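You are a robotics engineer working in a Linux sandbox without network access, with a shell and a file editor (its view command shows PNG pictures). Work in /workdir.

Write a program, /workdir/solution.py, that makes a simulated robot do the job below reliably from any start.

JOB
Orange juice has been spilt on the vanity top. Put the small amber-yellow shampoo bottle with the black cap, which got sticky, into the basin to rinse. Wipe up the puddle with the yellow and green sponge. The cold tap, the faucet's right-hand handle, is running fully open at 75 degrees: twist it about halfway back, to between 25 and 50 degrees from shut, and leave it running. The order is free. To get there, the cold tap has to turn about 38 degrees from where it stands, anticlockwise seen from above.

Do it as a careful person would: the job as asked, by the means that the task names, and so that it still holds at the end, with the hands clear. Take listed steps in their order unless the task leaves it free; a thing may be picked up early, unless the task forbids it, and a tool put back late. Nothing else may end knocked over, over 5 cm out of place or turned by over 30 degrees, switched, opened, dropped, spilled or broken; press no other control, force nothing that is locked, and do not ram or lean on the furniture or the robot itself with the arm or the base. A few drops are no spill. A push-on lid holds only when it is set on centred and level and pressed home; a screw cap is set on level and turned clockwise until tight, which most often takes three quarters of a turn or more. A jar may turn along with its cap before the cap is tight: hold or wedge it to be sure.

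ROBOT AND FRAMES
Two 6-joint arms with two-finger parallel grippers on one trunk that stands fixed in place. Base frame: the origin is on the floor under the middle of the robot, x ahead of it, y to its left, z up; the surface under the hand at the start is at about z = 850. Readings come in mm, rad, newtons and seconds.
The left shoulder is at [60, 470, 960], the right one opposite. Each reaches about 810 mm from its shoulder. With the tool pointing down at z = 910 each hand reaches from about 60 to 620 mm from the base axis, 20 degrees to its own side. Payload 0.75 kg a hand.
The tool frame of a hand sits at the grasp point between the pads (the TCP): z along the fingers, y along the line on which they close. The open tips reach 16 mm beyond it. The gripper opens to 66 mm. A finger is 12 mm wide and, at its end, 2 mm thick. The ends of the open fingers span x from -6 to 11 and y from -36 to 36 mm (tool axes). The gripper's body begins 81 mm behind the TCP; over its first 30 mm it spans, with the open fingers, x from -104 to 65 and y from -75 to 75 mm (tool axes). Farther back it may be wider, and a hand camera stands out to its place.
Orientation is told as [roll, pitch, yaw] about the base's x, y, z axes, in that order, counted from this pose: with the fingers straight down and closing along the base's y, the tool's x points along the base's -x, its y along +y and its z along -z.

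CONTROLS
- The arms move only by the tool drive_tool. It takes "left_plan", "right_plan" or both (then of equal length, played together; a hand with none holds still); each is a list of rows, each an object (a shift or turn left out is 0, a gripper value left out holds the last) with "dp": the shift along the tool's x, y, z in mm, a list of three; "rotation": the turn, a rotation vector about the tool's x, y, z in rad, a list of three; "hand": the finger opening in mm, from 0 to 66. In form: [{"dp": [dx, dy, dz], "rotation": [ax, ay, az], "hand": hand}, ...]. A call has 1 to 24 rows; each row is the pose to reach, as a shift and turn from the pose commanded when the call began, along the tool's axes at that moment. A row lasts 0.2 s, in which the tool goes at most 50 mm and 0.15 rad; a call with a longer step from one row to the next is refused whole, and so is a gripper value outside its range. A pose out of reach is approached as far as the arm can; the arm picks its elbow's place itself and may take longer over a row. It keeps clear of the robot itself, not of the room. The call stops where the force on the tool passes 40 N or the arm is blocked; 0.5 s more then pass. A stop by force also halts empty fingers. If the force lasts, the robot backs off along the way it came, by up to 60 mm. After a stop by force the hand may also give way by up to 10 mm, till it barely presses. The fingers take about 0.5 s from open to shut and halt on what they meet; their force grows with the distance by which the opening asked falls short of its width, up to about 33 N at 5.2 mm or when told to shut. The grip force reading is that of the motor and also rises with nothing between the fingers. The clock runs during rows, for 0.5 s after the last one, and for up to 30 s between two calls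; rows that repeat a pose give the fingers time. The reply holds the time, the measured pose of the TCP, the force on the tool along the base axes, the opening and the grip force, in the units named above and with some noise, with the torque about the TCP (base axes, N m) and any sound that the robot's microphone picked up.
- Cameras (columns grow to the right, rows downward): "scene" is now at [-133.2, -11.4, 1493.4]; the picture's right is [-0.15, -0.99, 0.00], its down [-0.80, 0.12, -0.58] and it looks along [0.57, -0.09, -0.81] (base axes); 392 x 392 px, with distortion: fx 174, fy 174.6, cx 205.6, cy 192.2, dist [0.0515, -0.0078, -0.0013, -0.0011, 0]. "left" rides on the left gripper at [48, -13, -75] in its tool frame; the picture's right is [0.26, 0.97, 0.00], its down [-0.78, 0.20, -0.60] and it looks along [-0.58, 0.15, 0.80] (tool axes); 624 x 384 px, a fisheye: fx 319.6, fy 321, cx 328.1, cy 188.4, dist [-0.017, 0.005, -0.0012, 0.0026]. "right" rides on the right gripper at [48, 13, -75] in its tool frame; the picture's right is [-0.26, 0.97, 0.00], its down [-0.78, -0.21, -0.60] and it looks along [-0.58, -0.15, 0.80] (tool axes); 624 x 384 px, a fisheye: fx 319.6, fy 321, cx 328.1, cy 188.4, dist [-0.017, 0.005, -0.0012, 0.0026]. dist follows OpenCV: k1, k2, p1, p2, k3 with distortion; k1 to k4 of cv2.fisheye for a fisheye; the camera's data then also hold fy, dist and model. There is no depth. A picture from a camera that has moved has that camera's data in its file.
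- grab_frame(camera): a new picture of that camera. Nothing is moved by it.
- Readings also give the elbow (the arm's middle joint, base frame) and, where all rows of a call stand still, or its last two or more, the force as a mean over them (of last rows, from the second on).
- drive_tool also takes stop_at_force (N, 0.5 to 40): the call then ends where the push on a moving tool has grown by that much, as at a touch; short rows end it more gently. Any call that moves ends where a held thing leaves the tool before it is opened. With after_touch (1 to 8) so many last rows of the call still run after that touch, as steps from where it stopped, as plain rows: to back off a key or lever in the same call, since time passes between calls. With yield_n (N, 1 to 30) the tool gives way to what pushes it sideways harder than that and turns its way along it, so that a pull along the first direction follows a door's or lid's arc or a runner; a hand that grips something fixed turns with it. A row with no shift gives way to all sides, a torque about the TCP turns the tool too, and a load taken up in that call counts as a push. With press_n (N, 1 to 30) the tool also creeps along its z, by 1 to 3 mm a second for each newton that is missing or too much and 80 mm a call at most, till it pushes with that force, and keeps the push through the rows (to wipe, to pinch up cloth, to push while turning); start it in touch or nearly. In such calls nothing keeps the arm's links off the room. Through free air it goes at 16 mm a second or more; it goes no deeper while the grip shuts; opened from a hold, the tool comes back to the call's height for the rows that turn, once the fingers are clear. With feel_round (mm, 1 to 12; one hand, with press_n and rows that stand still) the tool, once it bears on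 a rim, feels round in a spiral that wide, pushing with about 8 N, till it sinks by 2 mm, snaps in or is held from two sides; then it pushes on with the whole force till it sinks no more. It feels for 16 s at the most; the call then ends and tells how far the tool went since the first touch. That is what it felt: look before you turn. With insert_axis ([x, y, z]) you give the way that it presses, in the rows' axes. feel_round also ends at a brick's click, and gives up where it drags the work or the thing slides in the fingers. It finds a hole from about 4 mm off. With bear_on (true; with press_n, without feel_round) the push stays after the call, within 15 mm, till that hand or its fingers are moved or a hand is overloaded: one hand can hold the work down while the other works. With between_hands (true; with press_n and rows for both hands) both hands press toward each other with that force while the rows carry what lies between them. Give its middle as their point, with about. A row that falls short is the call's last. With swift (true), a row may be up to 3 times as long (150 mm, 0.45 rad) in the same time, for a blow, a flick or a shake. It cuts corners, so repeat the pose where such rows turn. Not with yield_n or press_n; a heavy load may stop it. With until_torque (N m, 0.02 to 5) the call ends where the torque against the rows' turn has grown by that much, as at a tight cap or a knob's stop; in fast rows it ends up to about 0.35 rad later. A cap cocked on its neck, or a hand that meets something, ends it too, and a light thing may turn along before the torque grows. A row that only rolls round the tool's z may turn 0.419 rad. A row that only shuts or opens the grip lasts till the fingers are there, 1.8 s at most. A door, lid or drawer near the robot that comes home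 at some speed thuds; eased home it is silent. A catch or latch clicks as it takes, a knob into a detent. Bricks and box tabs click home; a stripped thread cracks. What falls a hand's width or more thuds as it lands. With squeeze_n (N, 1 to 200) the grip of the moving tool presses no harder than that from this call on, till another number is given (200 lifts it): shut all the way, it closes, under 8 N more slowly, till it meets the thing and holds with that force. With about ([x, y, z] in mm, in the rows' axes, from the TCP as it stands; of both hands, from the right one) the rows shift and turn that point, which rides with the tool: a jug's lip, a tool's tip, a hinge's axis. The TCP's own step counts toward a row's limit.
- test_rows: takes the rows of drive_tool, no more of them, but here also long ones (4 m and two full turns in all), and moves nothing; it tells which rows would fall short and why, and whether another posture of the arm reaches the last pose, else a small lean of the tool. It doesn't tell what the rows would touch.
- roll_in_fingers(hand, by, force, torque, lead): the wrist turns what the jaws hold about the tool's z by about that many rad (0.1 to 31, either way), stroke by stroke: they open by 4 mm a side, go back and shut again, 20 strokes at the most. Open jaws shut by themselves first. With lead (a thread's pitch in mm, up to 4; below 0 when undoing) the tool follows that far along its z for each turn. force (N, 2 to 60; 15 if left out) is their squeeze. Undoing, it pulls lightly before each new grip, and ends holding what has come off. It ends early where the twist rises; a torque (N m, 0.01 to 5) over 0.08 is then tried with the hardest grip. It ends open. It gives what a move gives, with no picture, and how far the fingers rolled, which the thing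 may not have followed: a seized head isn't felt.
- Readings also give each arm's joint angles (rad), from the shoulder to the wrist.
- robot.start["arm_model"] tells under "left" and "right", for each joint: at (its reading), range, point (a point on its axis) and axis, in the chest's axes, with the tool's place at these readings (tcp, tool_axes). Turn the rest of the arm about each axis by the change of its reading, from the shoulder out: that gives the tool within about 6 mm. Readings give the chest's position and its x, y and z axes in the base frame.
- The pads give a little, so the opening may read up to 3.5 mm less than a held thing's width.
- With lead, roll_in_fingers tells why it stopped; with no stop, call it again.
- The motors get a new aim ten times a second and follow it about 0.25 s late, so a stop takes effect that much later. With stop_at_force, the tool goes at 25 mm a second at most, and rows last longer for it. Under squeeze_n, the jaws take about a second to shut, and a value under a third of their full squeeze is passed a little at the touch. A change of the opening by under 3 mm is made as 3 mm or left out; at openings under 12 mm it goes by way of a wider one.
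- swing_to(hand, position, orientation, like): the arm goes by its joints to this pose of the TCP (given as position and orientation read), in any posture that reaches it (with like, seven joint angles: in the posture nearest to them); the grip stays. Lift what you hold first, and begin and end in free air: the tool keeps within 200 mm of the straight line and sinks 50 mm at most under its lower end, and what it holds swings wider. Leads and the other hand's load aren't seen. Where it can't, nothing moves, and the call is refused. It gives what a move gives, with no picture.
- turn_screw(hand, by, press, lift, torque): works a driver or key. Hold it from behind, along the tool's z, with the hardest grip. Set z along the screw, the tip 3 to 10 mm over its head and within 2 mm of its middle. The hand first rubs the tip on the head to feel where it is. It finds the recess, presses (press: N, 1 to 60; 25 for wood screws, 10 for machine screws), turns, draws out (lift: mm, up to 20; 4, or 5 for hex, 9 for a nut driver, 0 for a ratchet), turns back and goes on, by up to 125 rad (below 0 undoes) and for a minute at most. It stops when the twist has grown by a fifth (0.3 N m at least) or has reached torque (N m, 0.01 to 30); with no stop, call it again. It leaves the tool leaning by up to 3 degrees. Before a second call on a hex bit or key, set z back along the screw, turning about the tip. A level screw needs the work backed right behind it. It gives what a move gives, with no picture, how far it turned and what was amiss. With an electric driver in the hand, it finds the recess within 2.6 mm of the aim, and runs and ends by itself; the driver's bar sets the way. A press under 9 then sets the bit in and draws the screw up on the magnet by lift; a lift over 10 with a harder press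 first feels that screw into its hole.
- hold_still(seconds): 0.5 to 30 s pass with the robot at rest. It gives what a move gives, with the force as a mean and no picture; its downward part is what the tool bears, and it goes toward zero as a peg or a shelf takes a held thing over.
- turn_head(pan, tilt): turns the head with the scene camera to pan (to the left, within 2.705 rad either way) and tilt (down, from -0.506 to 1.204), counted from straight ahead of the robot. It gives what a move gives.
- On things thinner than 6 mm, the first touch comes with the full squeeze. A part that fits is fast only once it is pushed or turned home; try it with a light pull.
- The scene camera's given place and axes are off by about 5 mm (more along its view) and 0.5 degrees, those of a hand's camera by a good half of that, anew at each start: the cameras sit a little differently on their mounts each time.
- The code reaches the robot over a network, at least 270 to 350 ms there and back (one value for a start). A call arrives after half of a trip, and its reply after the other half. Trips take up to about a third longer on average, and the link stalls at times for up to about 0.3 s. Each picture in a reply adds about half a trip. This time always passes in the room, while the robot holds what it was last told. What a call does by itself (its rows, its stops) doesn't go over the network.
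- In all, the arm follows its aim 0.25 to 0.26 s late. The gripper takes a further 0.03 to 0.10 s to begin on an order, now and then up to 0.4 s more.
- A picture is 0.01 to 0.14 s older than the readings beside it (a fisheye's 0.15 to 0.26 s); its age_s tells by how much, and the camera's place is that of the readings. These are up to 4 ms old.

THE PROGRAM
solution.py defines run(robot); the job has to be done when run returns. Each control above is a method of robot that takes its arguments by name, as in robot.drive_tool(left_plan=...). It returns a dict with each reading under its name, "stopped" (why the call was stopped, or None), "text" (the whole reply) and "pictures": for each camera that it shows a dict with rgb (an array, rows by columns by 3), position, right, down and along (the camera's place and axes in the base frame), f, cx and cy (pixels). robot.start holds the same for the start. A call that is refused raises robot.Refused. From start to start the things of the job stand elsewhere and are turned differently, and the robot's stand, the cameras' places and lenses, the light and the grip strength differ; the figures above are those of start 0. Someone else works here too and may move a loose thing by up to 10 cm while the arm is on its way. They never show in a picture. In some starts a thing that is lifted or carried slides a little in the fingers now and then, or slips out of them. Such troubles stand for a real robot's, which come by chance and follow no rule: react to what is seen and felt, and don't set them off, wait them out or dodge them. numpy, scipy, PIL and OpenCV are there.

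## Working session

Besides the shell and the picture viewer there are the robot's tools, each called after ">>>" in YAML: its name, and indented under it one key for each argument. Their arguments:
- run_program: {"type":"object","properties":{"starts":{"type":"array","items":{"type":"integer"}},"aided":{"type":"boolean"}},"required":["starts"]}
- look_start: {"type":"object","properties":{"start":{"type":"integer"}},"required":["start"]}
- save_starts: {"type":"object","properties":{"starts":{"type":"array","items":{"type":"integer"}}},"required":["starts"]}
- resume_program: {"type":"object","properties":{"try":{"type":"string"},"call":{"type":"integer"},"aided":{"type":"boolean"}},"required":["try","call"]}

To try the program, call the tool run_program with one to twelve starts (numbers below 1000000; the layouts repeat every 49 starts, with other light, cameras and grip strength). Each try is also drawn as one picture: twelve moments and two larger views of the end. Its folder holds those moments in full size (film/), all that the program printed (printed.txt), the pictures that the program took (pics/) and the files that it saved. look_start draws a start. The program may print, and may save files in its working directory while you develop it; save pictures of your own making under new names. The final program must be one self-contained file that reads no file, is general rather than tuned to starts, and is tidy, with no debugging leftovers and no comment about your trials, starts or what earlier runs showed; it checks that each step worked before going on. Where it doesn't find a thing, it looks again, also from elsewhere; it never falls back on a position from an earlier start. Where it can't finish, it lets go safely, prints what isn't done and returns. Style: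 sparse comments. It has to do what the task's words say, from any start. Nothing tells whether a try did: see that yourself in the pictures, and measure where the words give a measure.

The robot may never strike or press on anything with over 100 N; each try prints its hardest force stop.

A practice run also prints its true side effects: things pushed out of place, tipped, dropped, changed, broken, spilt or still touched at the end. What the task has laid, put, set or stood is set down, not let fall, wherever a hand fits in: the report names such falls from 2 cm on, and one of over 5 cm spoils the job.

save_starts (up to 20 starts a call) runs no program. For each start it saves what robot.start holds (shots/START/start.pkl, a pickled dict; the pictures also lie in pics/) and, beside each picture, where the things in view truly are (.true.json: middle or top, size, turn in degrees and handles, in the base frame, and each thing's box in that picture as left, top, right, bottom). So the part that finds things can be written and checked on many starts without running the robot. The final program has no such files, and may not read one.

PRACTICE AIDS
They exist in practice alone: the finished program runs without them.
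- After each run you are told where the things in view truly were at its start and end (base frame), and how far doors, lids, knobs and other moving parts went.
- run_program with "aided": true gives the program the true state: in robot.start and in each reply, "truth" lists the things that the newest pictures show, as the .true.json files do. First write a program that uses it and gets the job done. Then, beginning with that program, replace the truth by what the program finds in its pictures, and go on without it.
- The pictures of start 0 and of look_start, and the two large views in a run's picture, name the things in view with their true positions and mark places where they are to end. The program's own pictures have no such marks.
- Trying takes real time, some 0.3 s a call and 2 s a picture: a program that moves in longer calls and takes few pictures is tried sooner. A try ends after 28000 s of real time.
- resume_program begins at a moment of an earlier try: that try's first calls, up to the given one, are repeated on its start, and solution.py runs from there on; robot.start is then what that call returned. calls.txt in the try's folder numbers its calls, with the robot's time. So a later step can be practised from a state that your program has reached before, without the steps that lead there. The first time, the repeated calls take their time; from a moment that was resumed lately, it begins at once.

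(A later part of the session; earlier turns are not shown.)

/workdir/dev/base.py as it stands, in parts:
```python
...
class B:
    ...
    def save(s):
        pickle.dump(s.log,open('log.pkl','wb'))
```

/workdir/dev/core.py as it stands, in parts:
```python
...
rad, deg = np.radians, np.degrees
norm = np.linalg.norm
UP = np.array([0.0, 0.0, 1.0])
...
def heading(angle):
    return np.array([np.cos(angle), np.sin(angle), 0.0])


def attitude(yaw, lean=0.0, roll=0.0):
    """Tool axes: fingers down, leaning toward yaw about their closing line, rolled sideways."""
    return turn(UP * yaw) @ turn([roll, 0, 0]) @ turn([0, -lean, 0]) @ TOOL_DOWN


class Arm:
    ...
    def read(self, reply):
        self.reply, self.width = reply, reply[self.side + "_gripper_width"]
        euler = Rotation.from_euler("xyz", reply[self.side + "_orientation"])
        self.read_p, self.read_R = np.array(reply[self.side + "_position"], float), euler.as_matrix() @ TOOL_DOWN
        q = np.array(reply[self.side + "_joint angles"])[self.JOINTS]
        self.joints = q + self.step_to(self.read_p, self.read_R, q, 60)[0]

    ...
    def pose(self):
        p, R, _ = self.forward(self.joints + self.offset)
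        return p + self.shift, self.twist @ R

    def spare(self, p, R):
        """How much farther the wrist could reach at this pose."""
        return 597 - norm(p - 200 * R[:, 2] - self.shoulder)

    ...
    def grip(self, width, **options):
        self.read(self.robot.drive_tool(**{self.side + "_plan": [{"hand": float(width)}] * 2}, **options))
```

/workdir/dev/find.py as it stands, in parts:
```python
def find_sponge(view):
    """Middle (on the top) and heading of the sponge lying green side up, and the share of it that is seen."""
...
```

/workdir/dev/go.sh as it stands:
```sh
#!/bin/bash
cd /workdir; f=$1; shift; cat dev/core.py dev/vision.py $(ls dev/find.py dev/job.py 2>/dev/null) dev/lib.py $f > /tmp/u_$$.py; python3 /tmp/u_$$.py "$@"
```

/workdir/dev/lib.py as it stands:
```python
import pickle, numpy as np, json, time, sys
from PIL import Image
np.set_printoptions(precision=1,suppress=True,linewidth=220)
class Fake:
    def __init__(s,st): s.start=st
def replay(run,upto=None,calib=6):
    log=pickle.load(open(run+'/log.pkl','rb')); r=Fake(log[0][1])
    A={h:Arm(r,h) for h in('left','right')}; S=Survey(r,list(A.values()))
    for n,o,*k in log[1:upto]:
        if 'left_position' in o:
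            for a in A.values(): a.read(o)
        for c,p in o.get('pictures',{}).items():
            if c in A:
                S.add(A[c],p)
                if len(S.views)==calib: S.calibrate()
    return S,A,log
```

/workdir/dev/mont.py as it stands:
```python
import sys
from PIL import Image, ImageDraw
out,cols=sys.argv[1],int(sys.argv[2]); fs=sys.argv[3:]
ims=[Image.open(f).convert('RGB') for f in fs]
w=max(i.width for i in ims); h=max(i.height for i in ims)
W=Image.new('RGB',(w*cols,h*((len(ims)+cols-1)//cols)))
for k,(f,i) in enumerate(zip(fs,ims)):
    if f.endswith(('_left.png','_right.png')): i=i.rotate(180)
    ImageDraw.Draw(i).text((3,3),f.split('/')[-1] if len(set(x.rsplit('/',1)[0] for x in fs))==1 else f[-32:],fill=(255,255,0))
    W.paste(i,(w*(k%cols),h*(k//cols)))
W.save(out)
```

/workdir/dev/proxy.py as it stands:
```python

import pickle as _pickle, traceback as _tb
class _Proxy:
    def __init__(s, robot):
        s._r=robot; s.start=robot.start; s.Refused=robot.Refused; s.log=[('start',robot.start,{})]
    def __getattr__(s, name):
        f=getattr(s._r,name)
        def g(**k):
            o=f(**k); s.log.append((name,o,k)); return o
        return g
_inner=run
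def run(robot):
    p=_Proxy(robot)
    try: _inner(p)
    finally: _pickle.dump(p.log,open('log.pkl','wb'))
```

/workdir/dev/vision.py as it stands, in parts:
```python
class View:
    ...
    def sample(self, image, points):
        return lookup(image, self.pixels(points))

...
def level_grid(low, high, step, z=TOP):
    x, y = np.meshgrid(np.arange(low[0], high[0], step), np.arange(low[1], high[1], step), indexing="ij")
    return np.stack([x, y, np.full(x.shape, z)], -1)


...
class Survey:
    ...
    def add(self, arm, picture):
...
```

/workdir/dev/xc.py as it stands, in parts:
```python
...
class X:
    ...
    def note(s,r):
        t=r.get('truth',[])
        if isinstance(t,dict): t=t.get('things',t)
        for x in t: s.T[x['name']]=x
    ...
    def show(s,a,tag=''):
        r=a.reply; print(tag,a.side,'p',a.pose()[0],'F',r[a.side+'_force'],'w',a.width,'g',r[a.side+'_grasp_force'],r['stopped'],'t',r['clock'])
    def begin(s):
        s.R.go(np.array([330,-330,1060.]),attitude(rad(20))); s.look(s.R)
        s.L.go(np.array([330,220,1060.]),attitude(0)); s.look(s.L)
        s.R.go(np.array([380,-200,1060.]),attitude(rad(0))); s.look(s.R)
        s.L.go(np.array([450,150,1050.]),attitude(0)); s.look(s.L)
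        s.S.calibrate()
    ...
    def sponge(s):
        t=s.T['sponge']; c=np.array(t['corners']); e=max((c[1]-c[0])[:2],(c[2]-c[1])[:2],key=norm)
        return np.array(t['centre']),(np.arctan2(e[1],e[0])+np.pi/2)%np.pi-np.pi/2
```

View /tmp/m.png

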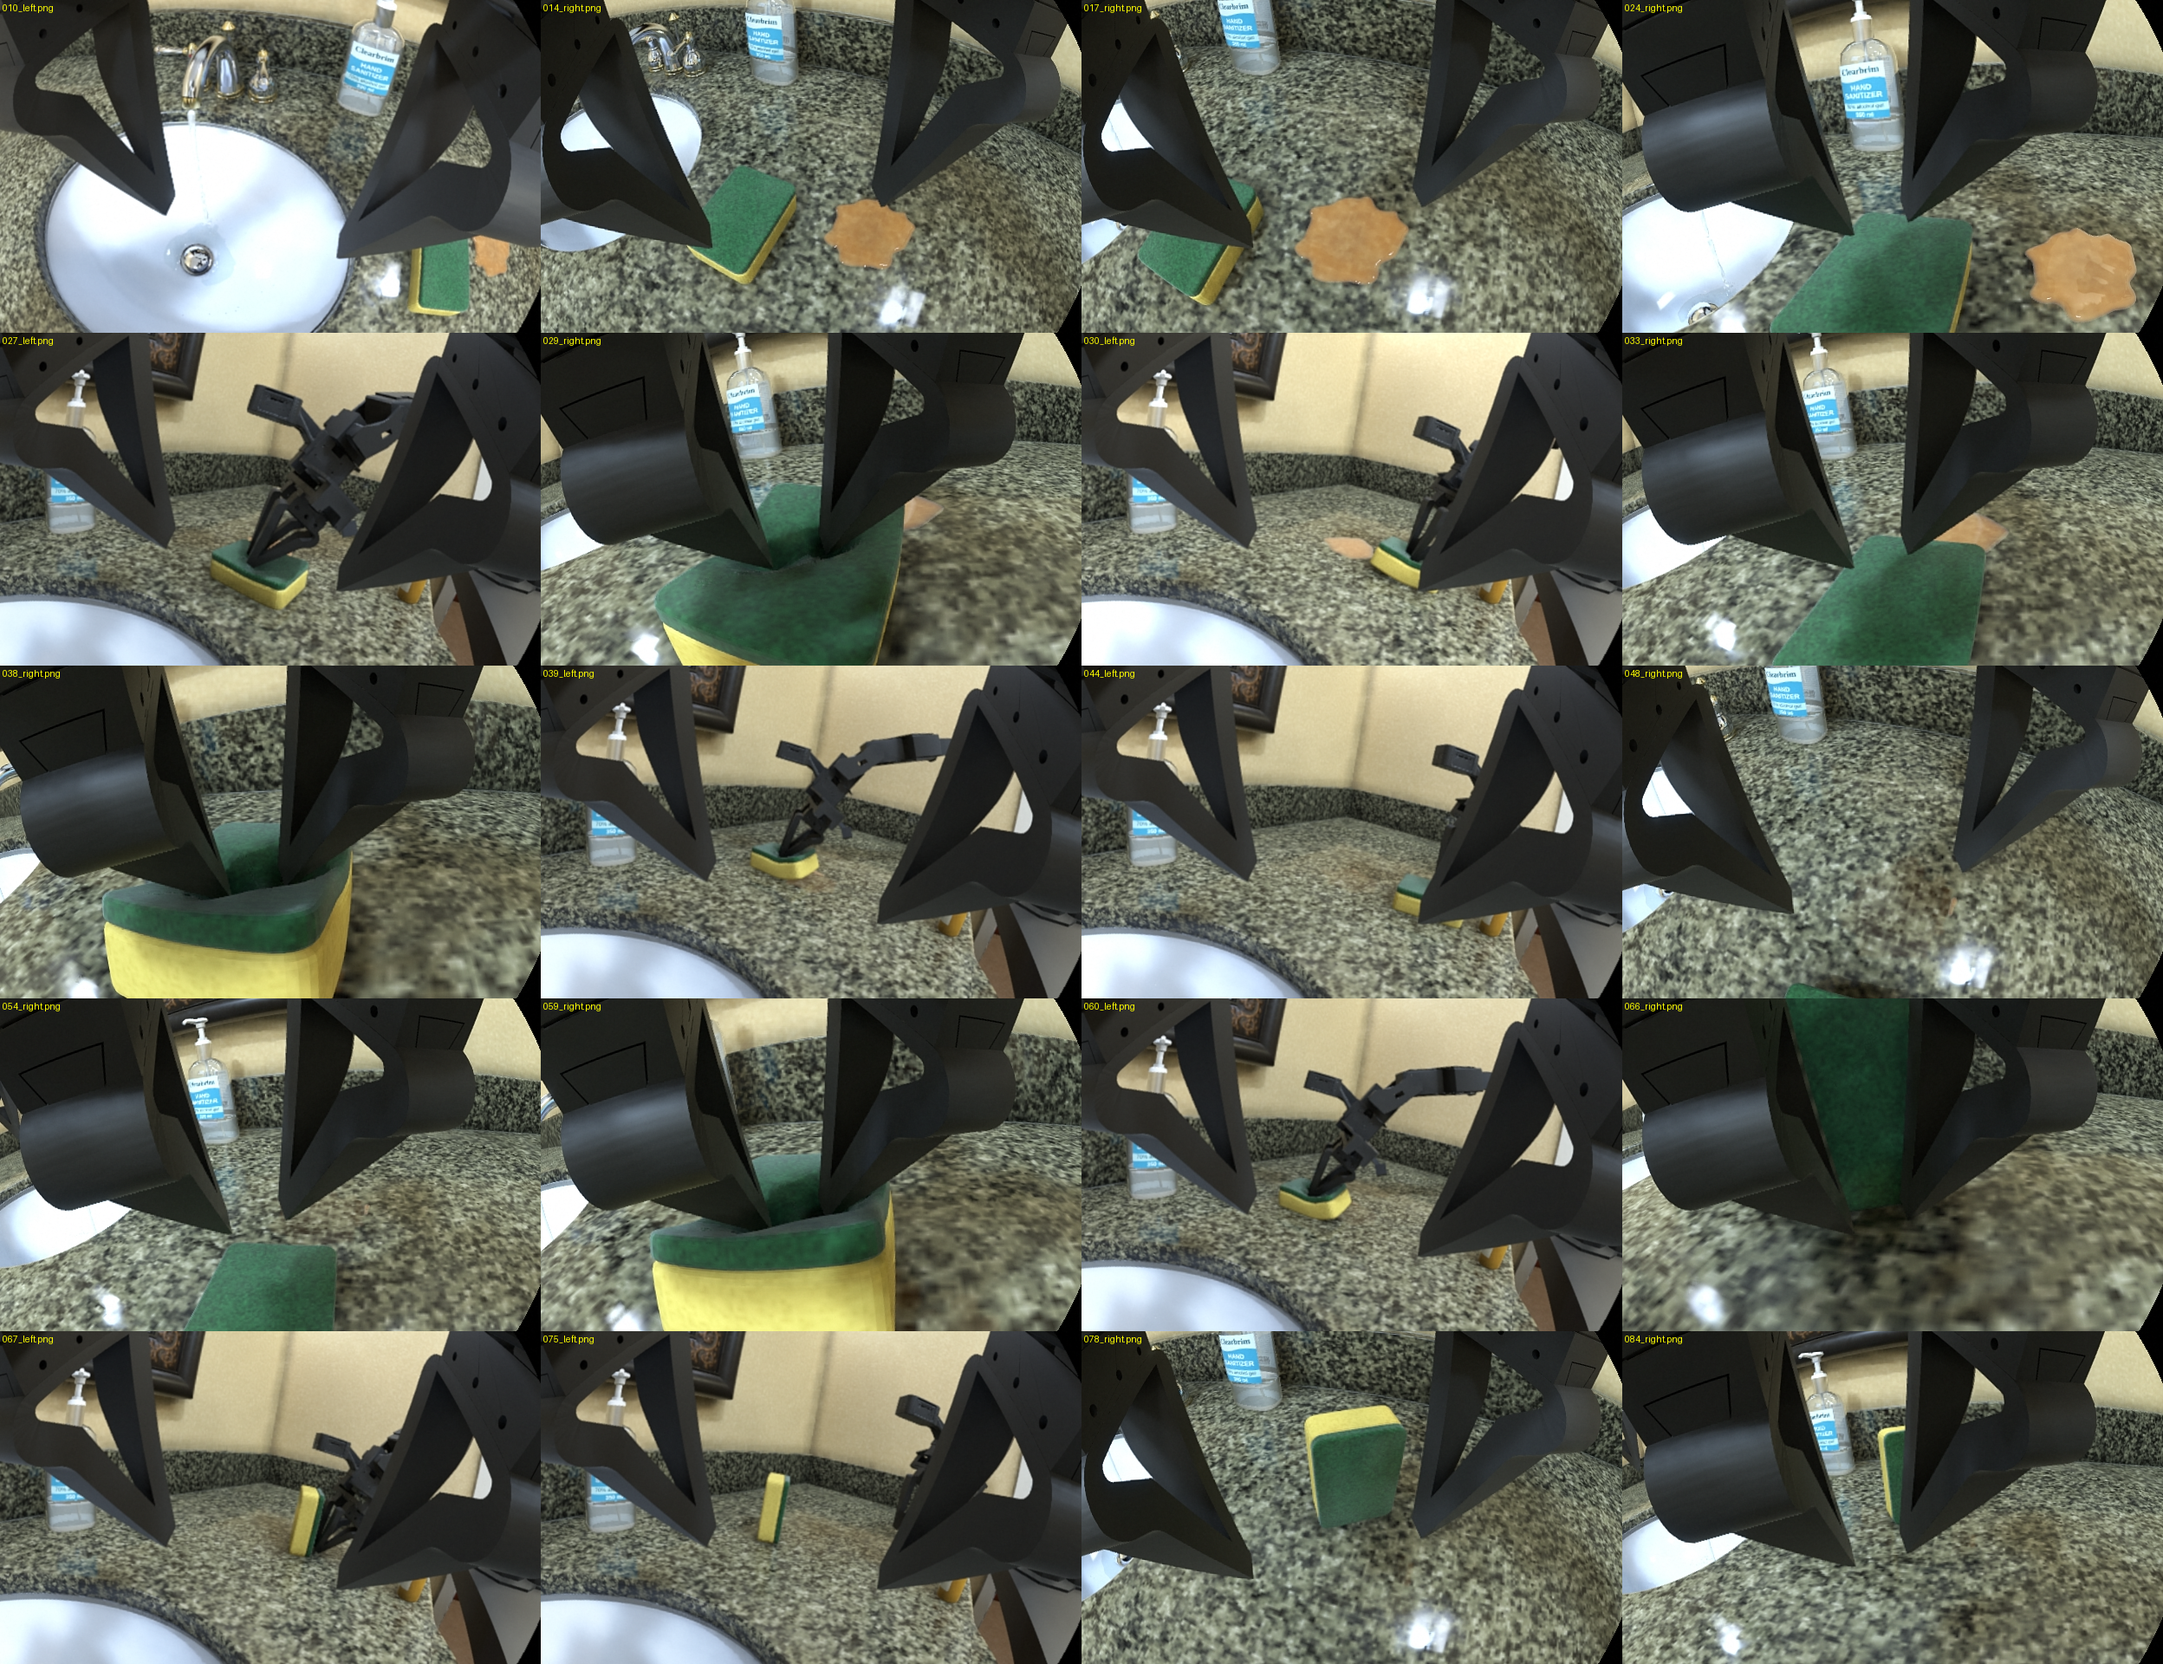

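```bash
cd /workdir; cat > dev/x9.py <<'EOF'
def run(robot):
    x=X(robot); x.begin(); R=x.R; L=x.L
    L.go(np.array([330,330,1060.]),attitude(0))
    def look(): 
        r=robot.grab_frame(camera='right'); x.note(r); return x.S.add(R,r['pictures']['right'])
    def gaze(c,dist=250):
        d=c-R.shoulder; yaw=np.arctan2(d[1],d[0])
        for lean in range(0,60,2):
            A=attitude(yaw,rad(lean)); p=c-A@(np.array([48,13,-75])+dist*np.array([-.338,-.133,.932]))
            if R.spare(p,A)>15: break
        return p,A
    def go(p,A,**k):
        for _ in range(4):
            s=R.go(p,A,**k)
            if not s: break
            print('   stop',s)
    go(*gaze(np.array([520,-100,850.]))); v=look(); sp=find_sponge(v)
    go(*gaze(np.array([548,-143,850.]),210)); look()
    P=np.array([551,-146,850.])
    d=P-R.shoulder; yaw=np.arctan2(d[1],d[0]); A=attitude(yaw,rad(30)); tip=A@[2.5,0,16]
    def at(c,z): return np.r_[c[:2],z]-tip,A
    def stroke(sp,t,z,k):
        w=(t-sp.middle); n=norm(w); w/=n; c0,y0=x.sponge()
        go(*at(sp.middle-k*w,893)); go(*at(sp.middle-k*w,z),step=8,within=3); z0=(R.pose()[0]+tip)[2]; p0=R.pose()[0]
        go(*at(t-k*w,z),step=12); p1=R.pose()[0]; look(); top=x.T['sponge']['top_z']; F=R.reply['right_force']
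        go(*at(t-k*w,900)); go(np.r_[t[:2],882]-tip-A[:,2]*62,A); s2=find_sponge(look()); c1,y1=x.sponge()
        lag=(p1-p0)-(c1-c0)
        print('dir %4.0f rel.sponge %4.0f len %3.0f z0 %.0f z1 %.0f top %.0f lag %5.1f side %5.1f dyaw %4.0f'%(deg((np.arctan2(w[1],w[0])-yaw+np.pi)%(2*np.pi)-np.pi),deg(np.arccos(abs(w@heading(y0)))),n,z0,(p1+tip)[2],top,lag@w,lag@np.cross(UP,w),(deg(y1-y0)+90)%180-90),F,s2 and (s2.middle-c1)[:2],s2 and round(s2.fit,2))
        return s2
    for w,z,k in ((24,870,12),(24,864,12),(6,868,12),(36,868,8)):
        print('====',w,z,k); R.grip(w); go(np.r_[sp.middle[:2],882]-tip-A[:,2]*62,A)
        for a in (-90,90,180,0,135,-45,-135,45):
            sp=stroke(sp,P+55*heading(yaw+rad(a)),z,k)
            if not sp: return
        sp=stroke(sp,P+np.array([-60,100,0]),z,k)
        R.grip(66); go(*gaze(P,210)); look()
    R.read(robot.hold_still(seconds=30)); look(); go(*gaze(P,150)); look()
EOF
cat dev/core.py dev/vision.py dev/find.py dev/xc.py dev/x9.py dev/proxy.py > solution.py
```

```text
(no output)
```

>>> run_program:
  starts: [21]
  aided: true

```text
start 21: the program ran to its end; ended at 180 s after 122 calls; force stops 0; side effects: sponge tipped; picture: runs/015_start21/film.png
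truly, at the start (base frame, mm): small shampoo bottle middle [334.0, -141.0, 893.0], turned 89.0 degrees; basin top [513.0, 270.0, 682.0], turned -90.0 degrees; sponge middle [506.0, -43.0, 866.0]; cold tap middle [720.0, 210.0, 915.0], turned to 75.0 degrees (shut 0.0, open 75.0); lid middle [334.0, -141.0, 932.0], turned 89.0 degrees; drain stopper middle [513.0, 270.0, 694.0], slid to 0.0 (shut 0.0, open 10.0); sanitiser pump middle [763.0, 62.0, 1059.0], slid to -0.0 (shut 0.0, open 13.0); hot tap middle [745.0, 354.0, 915.0], turned to 0.0 degrees (shut 0.0, open 75.0); drain knob middle [774.0, 278.0, 930.0], slid to -0.0 (shut 0.0, open 30.0)
truly, at the end (base frame, mm): small shampoo bottle middle [334.0, -141.0, 893.0], turned 89.0 degrees; basin top [513.0, 270.0, 682.0], turned -90.0 degrees; sponge middle [556.0, -139.0, 883.0]; cold tap middle [720.0, 210.0, 915.0], turned to 75.0 degrees (shut 0.0, open 75.0); lid middle [334.0, -141.0, 932.0], turned 89.0 degrees; hand sanitiser bottle middle [767.0, 61.0, 941.0], turned -98.0 degrees; sanitiser pump middle [763.0, 62.0, 1059.0], slid to -0.0 (shut 0.0, open 13.0); drain stopper middle [513.0, 270.0, 694.0], slid to 0.0 (shut 0.0, open 10.0); hot tap middle [745.0, 354.0, 915.0], turned to 0.0 degrees (shut 0.0, open 75.0); toilet roll middle [427.0, -257.0, 526.0], turned 100.0 degrees
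truly, parts that move: cold tap turns from 0 (shut) to 75 (open) degrees: 75 at the start, 75 to 75 on the way, 75 at the end; drain stopper slides from 0 (shut) to 10 (open) mm: 0 at the start, 0 to 0 on the way, 0 at the end; sanitiser pump slides from 0 (shut) to 13 (open) mm: -0 at the start, -0 to -0 on the way, -0 at the end; hot tap turns from 0 (shut) to 75 (open) degrees: 0 at the start, 0 to 0 on the way, 0 at the end; drain knob slides from 0 (shut) to 30 (open) mm: -0 at the start, -0 to -0 on the way, -0 at the end
  look right True true [ 332.3 -330.2 1060. ] res [-0.5  0.   0.4] [-0.  -0.1  0. ] dq [ 1.9 -0.  -0.  -3.4 -1.5 -4.5]
  look left True true [ 330.7  218.7 1058. ] res [-0.2  0.1  0.1] [-0. -0. -0.] dq [-0.6 -0.2 -0.2  0.7 -0.6 -0.8]
  look right True true [ 379.8 -200.6 1057.8] res [-0.3  0.8 -0.2] [ 0.1 -0.   0. ] dq [ 1.9 -0.  -0.  -3.4 -1.5 -4.5]
  look left True true [ 449.9  150.5 1048.4] res [-0.1 -0.1 -0.1] [-0.   0.1  0. ] dq [-0.5 -0.2 -0.2  0.7 -0.6 -0.7]
==== 24 870 12
dir  -98 rel.sponge   62 len 165 z0 873 z1 872 top 885 lag -19.1 side   9.0 dyaw   -1 [14.3, 14.2, 7.0] [4.9 0.2] 0.9
dir   85 rel.sponge   57 len 118 z0 872 z1 872 top 887 lag -16.9 side  -6.5 dyaw    1 [-10.2, -15.4, 7.9] [4.  0.1] 0.91
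dir -128 rel.sponge   88 len  80 z0 872 z1 873 top 887 lag -14.2 side   1.6 dyaw   -1 [14.4, 13.9, 5.8] [4.8 0.3] 0.9
dir    2 rel.sponge   39 len 118 z0 872 z1 870 top 888 lag   3.2 side  -1.1 dyaw    1 [-20.7, -13.5, 7.8] [4.5 0.4] 0.94
dir  157 rel.sponge   13 len  97 z0 872 z1 874 top 888 lag -13.9 side   0.9 dyaw    1 [18.7, 10.5, 6.5] [4.2 0. ] 0.9
dir  -43 rel.sponge    8 len 118 z0 872 z1 870 top 887 lag -10.1 side  12.6 dyaw    1 [-22.2, -7.2, 8.5] [ 3.9 -0. ] 0.93
dir  175 rel.sponge   30 len  74 z0 871 z1 874 top 890 lag -10.8 side   0.6 dyaw   -2 [20.1, 9.4, 5.4] [ 4.6 -0.3] 0.9
dir   42 rel.sponge   79 len 115 z0 871 z1 870 top 888 lag  -4.7 side -14.7 dyaw    3 [-15.7, -15.6, 9.4] [ 4.5 -0.4] 0.91
dir  110 rel.sponge   36 len  75 z0 873 z1 873 top 887 lag -23.1 side  -6.3 dyaw    1 [18.4, 8.6, 6.2] [ 4.4 -0.3] 0.9
==== 24 864 12
dir  -88 rel.sponge   56 len 181 z0 867 z1 868 top 894 lag -31.1 side  17.7 dyaw    1 [-20.3, 0.9, 15.8] [4.1 0.3] 0.9
dir   83 rel.sponge   66 len 124 z0 866 z1 862 top 918 lag  61.3 side  18.3 dyaw   13 [-7.1, -2.8, 11.9] None None
```

```bash
cd /workdir/runs/015_start21/pics; python3 ../../../dev/mont.py /tmp/m.png 4 $(ls *_right.png | sort | tail -24 | sed -n '1,2p;7,8p;9,10p;15,24p')
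```

```text
(no output)
```

View /tmp/m.png

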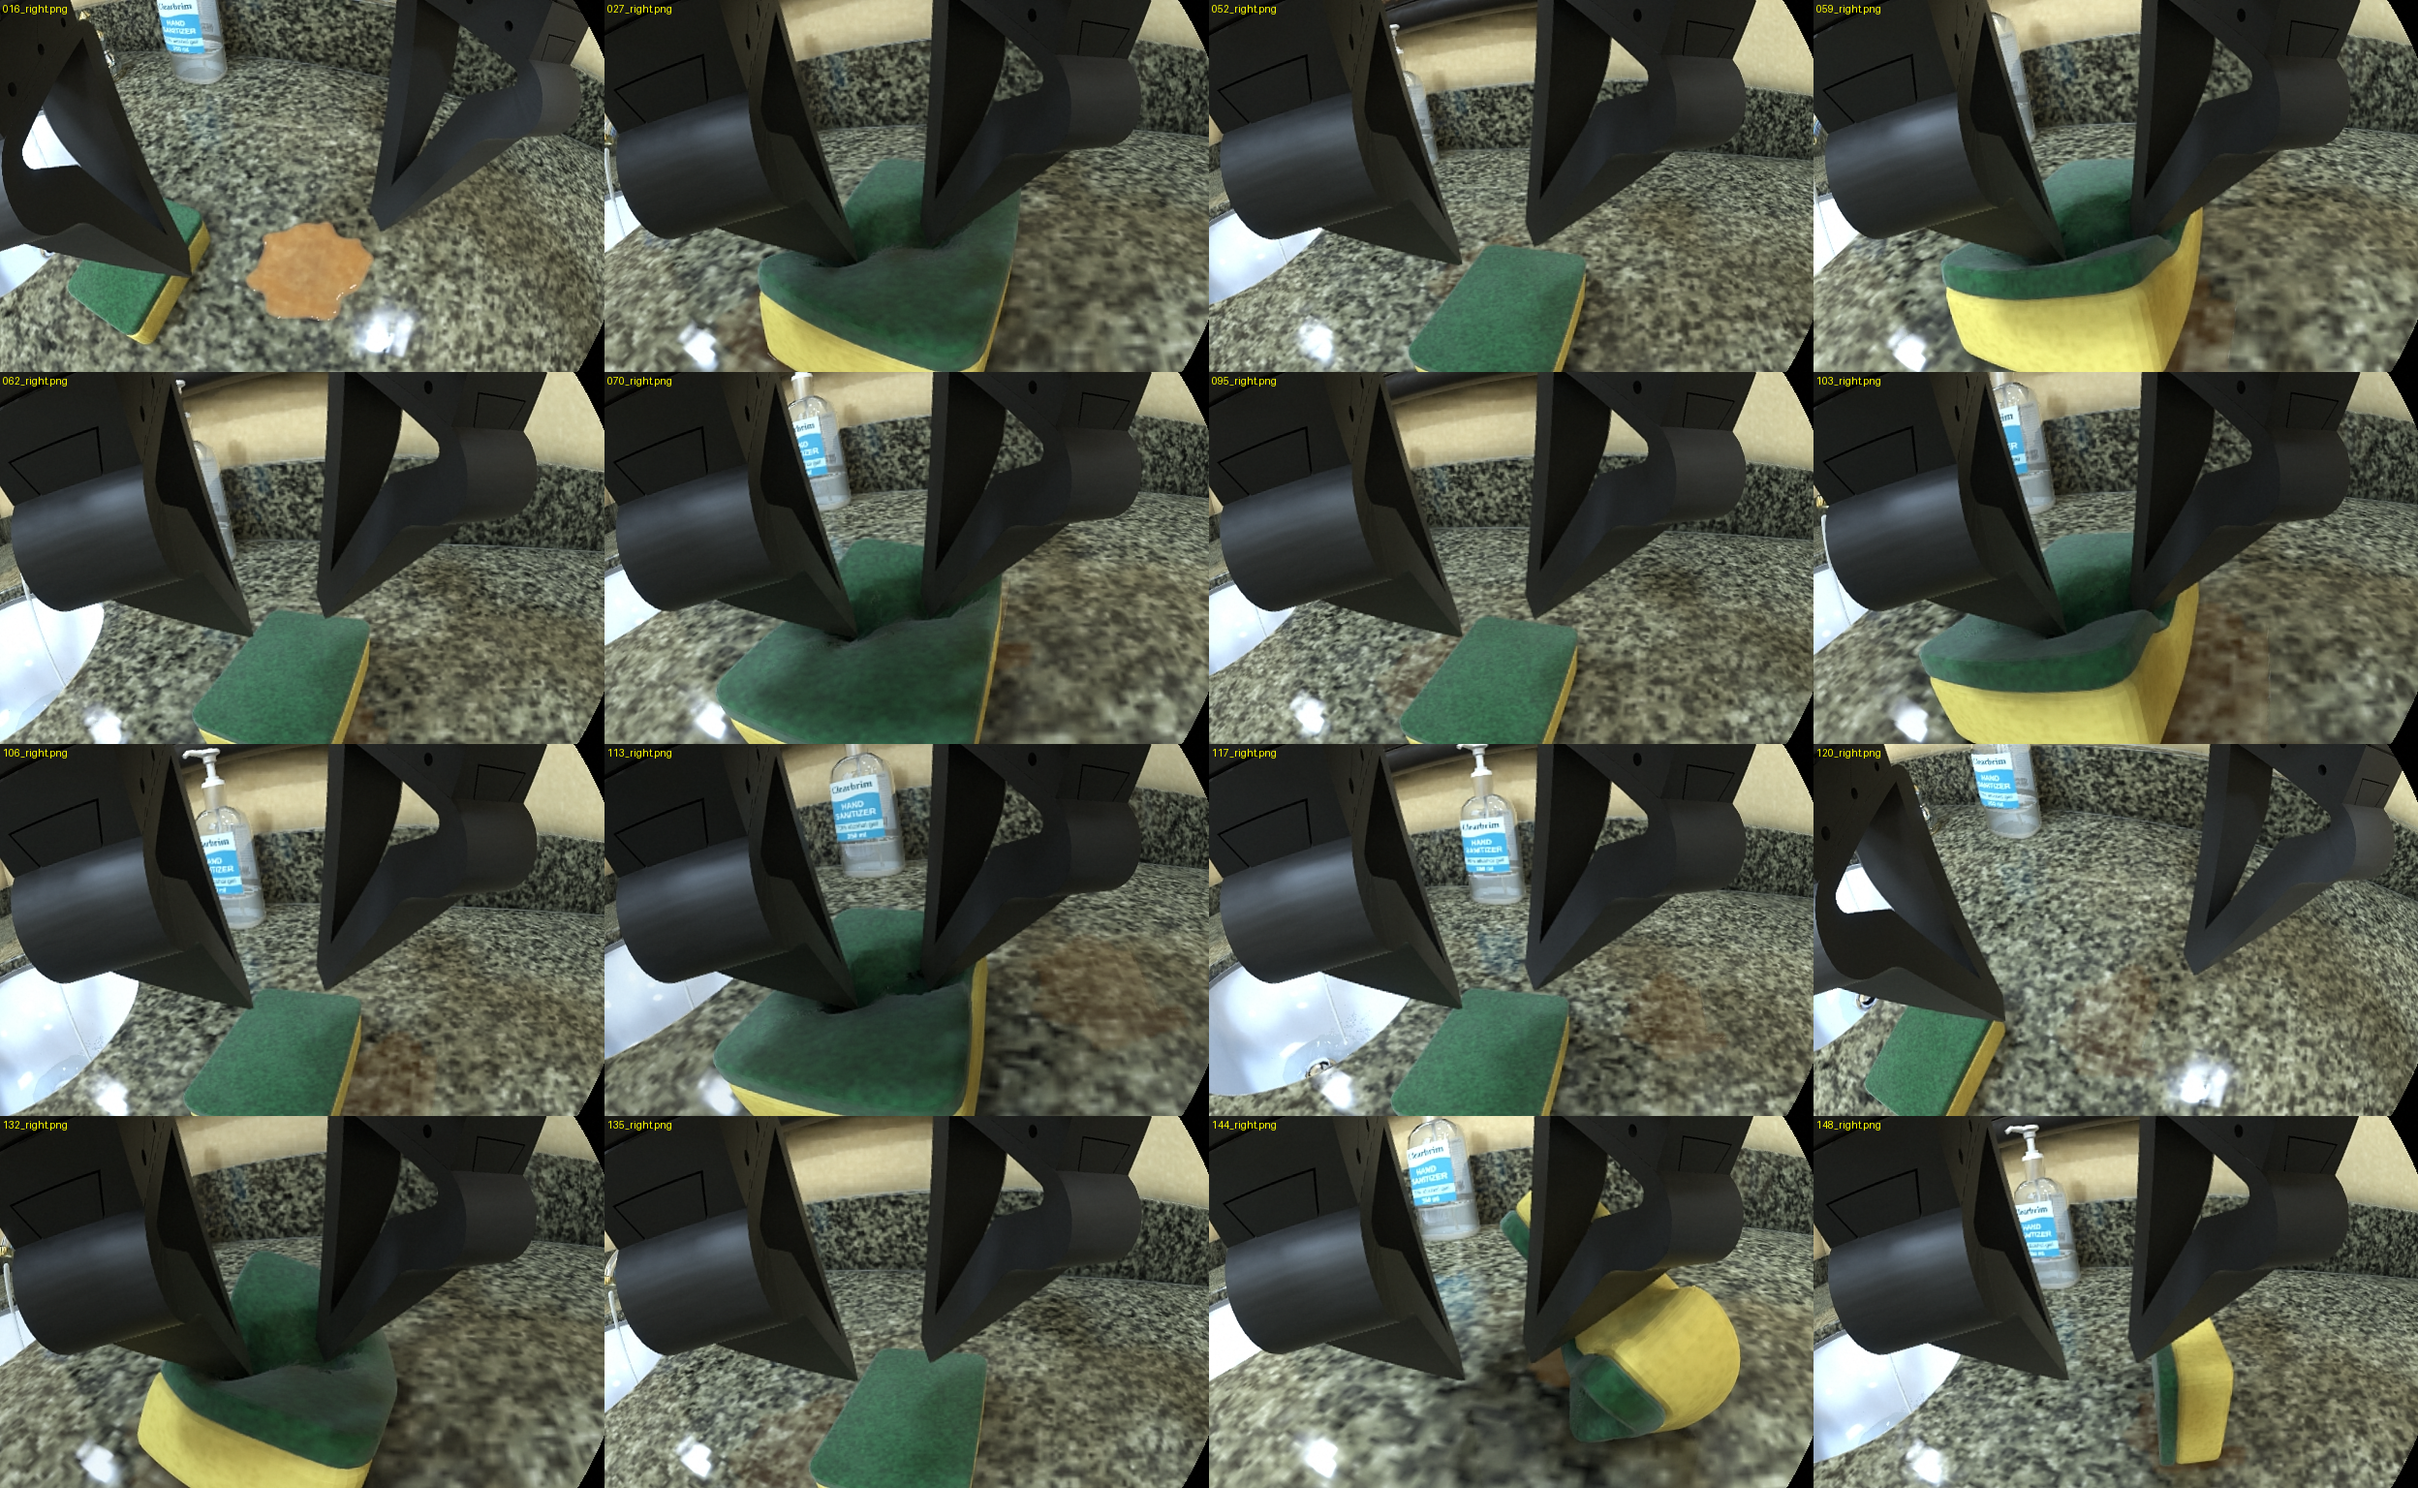

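```bash
cd /workdir; cat > dev/u13.py <<'EOF'
import glob
rows=[]
for spec in sys.argv[1:]:
    run,ids=spec.split(':'); S,A,log=replay('runs/'+run)
    names=sorted(f.split('/')[-1] for f in glob.glob('runs/'+run+'/pics/*_left.png')+glob.glob('runs/'+run+'/pics/*_right.png'))
    g=level_grid([470,-230],[640,-60],.6)
    for i in ids.split(','):
        k=[j for j,n in enumerate(names) if n.startswith(i)][0]; v=S.views[k]
        c=v.sample(v.rgb,g)[::-1,::-1].copy()
        r=cv2.GaussianBlur(v.sample(v.red,g)[::-1,::-1],(0,0),3)
        h=cv2.applyColorMap(np.clip(90+r*700,0,255).astype(np.uint8),cv2.COLORMAP_JET)[...,::-1]
        cv2.putText(c,run[:3]+':'+i,(3,14),0,.5,(255,255,0))
        rows.append(np.vstack([c,h]))
while len(rows)%7: rows.append(rows[0]*0)
Image.fromarray(np.vstack([np.hstack(rows[i:i+7]) for i in range(0,len(rows),7)])).save('/tmp/m.png')
EOF
ls runs/010_start3/pics/*.png | tail -12 | xargs -n1 basename | tr '\n' ' '; ls runs/015_start21/pics/*.png | xargs -n1 basename | tr '\n' ' '
```

```text
076_right.png 078_right.png 081_right.png 083_right.png 087_right.png 089_right.png 092_right.png 094_right.png 096_right.png 099_left.png 107_right.png 109_right.png 000_left.png 000_right.png 000_scene.png 002_right.png 005_left.png 007_right.png 010_left.png 014_right.png 016_right.png 027_right.png 030_right.png 038_right.png 041_right.png 049_right.png 052_right.png 059_right.png 062_right.png 070_right.png 073_right.png 081_right.png 084_right.png 092_right.png 095_right.png 103_right.png 106_right.png 113_right.png 117_right.png 120_right.png 132_right.png 135_right.png 144_right.png 148_right.png 
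```

```bash
cd /workdir; dev/go.sh dev/u13.py 010_start3:099,109 013_start21:065 014_start21:017,048,078,084 015_start21:030,041,062,106,117,120,135
```

```text
(no output)
```

View /tmp/m.png

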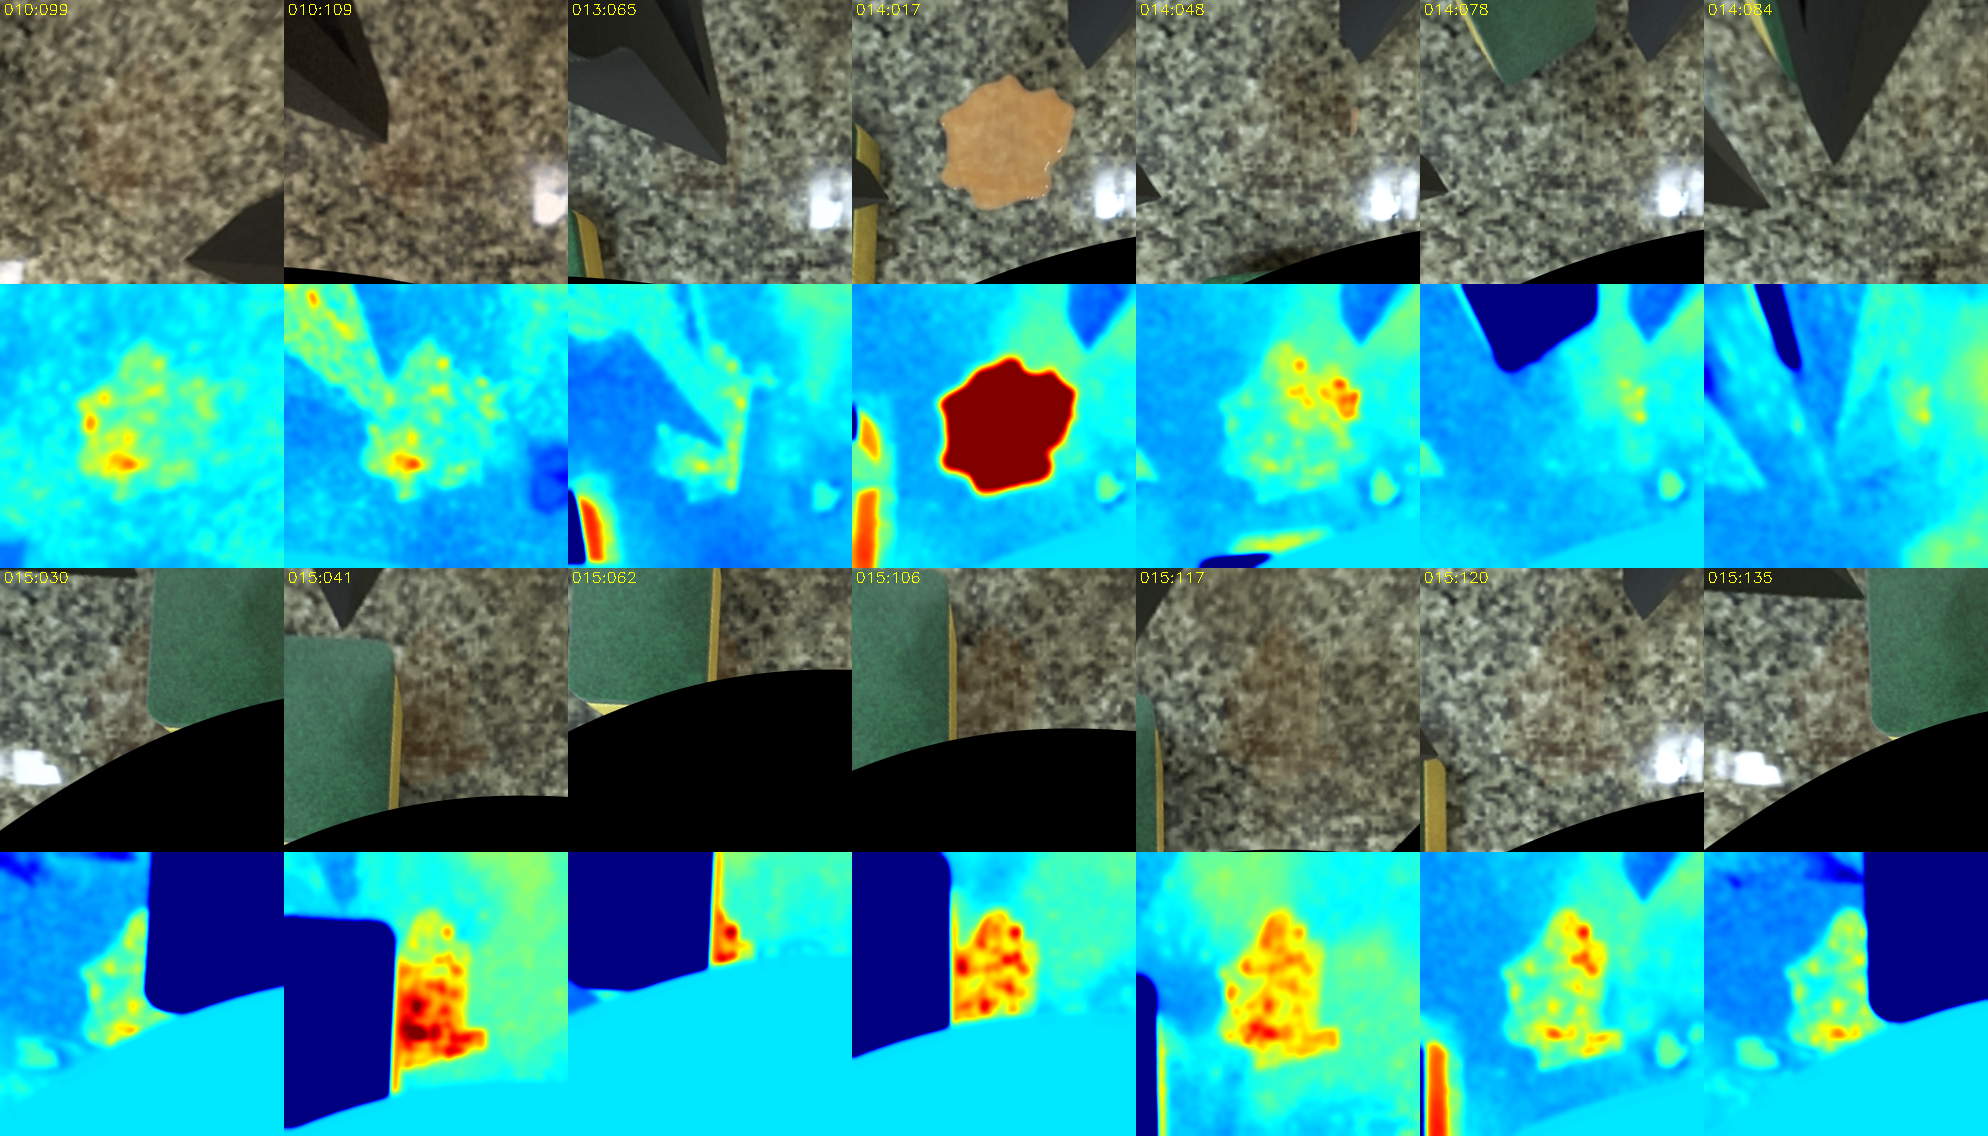

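```bash
cd /workdir/runs/008_start0/pics; ls *.png | tr '\n' ' '; python3 ../../../dev/mont.py /tmp/m.png 3 $(ls *_left.png | sort | sed -n '3,7p;12,13p;16,20p')
```

```text
000_left.png 000_right.png 000_scene.png 002_right.png 005_left.png 007_right.png 010_left.png 012_left.png 015_left.png 017_left.png 019_left.png 020_scene.png 022_left.png 024_left.png 026_left.png 029_left.png 031_left.png 034_left.png 036_left.png 038_left.png 041_left.png 044_left.png 
```

View /tmp/m.png

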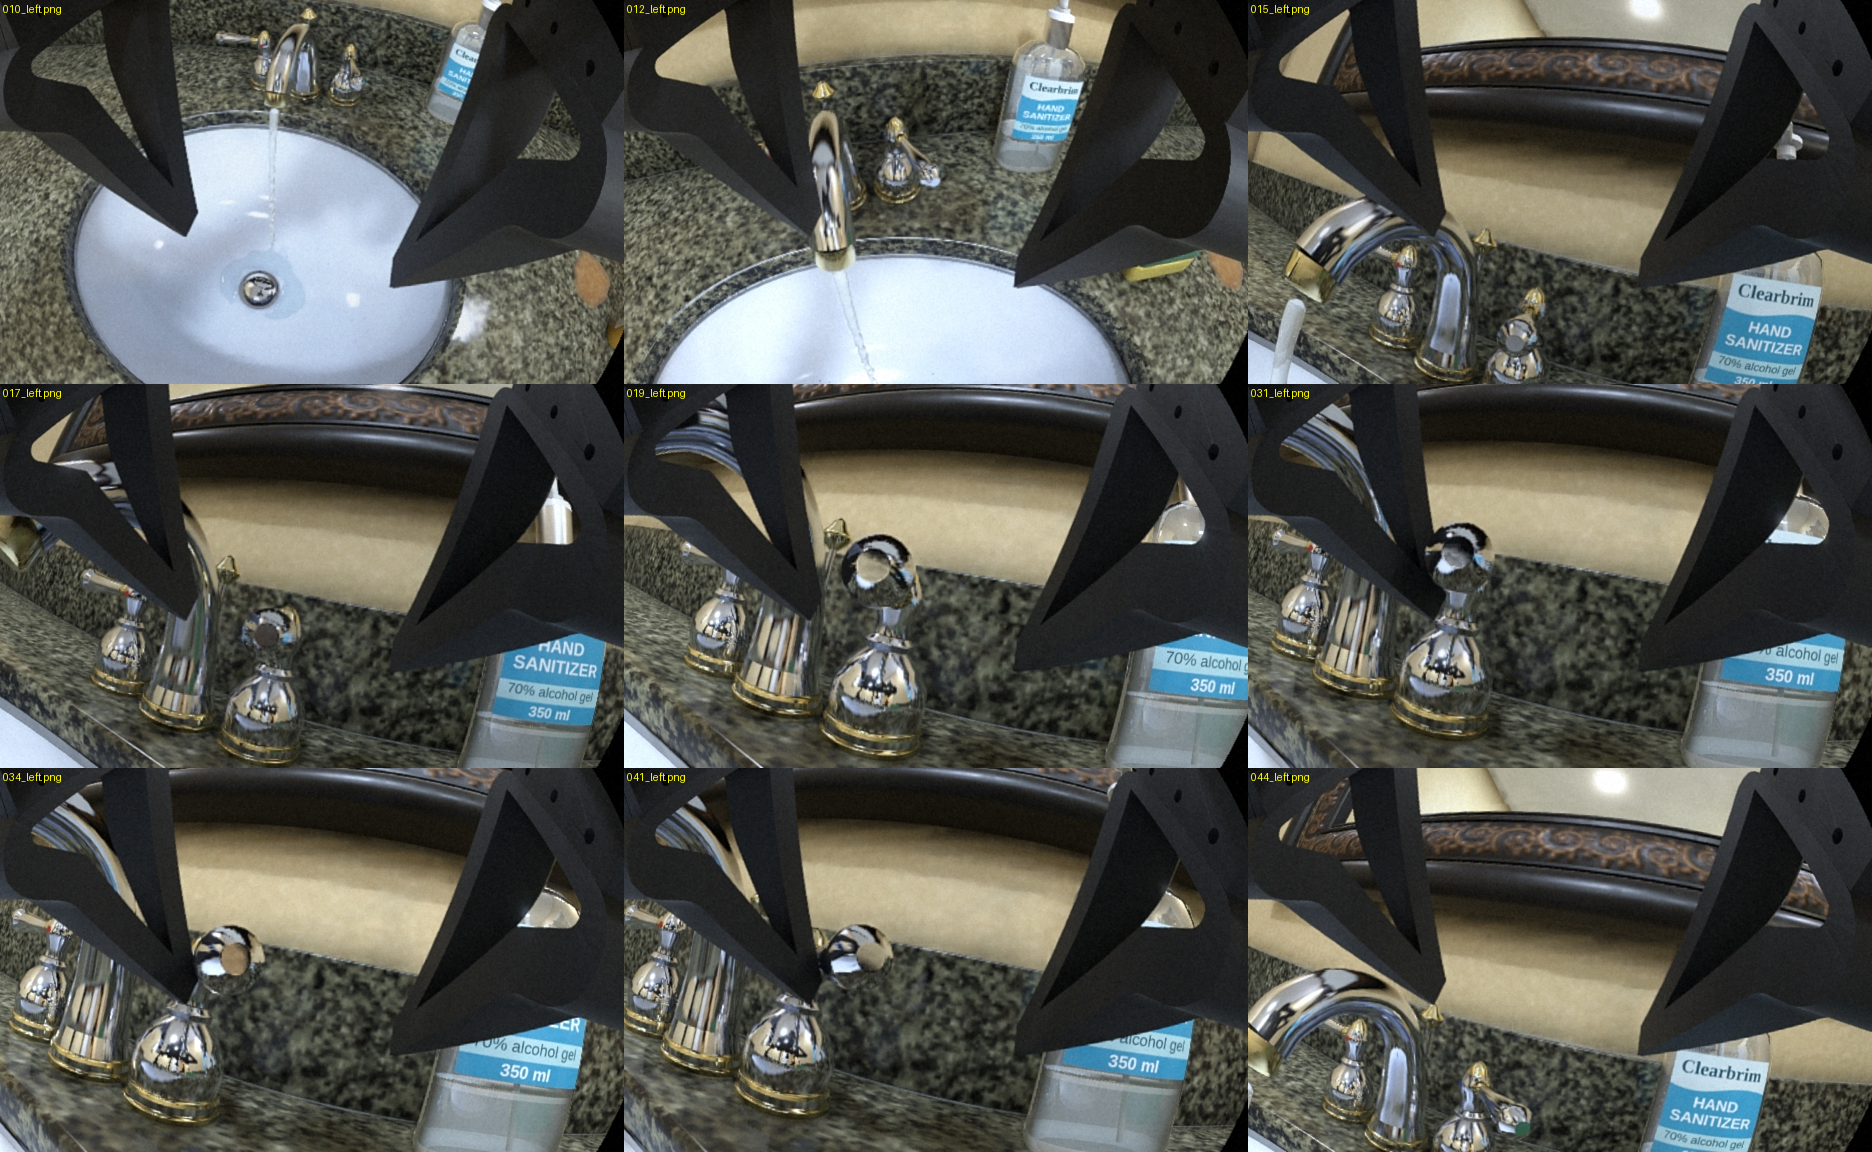

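```bash
cd /workdir; cat > dev/x10.py <<'EOF'
def run(robot):
    x=X(robot); x.begin(); L=x.L; R=x.R
    print(x.T['cold tap'])
    P=np.array(x.T['cold tap']['pivot'],float); P[2]=917
    def gaze(c,dist,dyaw=0):
        d=c-L.shoulder; yaw=np.arctan2(d[1],d[0])+rad(dyaw)
        for lean in range(0,60,2):
            A=attitude(yaw,rad(lean)); p=c-A@(np.array([48,-13,-75])+dist*np.array([-.338,.133,.932]))
            if L.spare(p,A)>12: break
        print('lean',lean,p)
        return p,A
    def pose(a,back=0):
        F=P+48*heading(rad(a))-UP*5
        for yaw in np.arange(10,-30,-1):
            A=attitude(rad(yaw),rad(62)); p=F-A@[2.5,33,16]
            if L.spare(p,A)>8: break
        return p-back*A[:,2],A
    R.go(np.array([330,-330,1060.]),attitude(rad(20)))
    def views():
        L.go(*gaze(P+[-20,-10,0],300,0)); x.look(L)
        L.go(*gaze(P+[-20,-10,0],210,0)); x.look(L)
        L.go(*gaze(P+[-20,-10,0],240,25)); x.look(L)
    views()
    p,A=pose(176,70); L.go(p+UP*30,A)
    p,A=pose(176,35); L.go(p,A,within=2); x.look(L)
    p,A=pose(176); L.go(p,A,step=10,within=2); x.look(L); x.show(L)
    for a in range(184,225,8):
        p,A=pose(a); L.go(p,A,step=4); x.show(L,a); x.look(L); F=L.pose()[0]+L.pose()[1]@[2.5,33,16]-P; print('   tip',F,round(deg(np.arctan2(F[1],F[0]))%360),'lever',270-x.T['cold tap']['now'])
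    p,A=pose(208); L.go(p,A,step=6)
    p,A=pose(208,70); L.go(p+UP*30,A)
    views()
    L.go(np.array([330,330,1060.]),attitude(0))
EOF
cat dev/core.py dev/vision.py dev/find.py dev/xc.py dev/x10.py dev/proxy.py > solution.py
```

```text
(no output)
```

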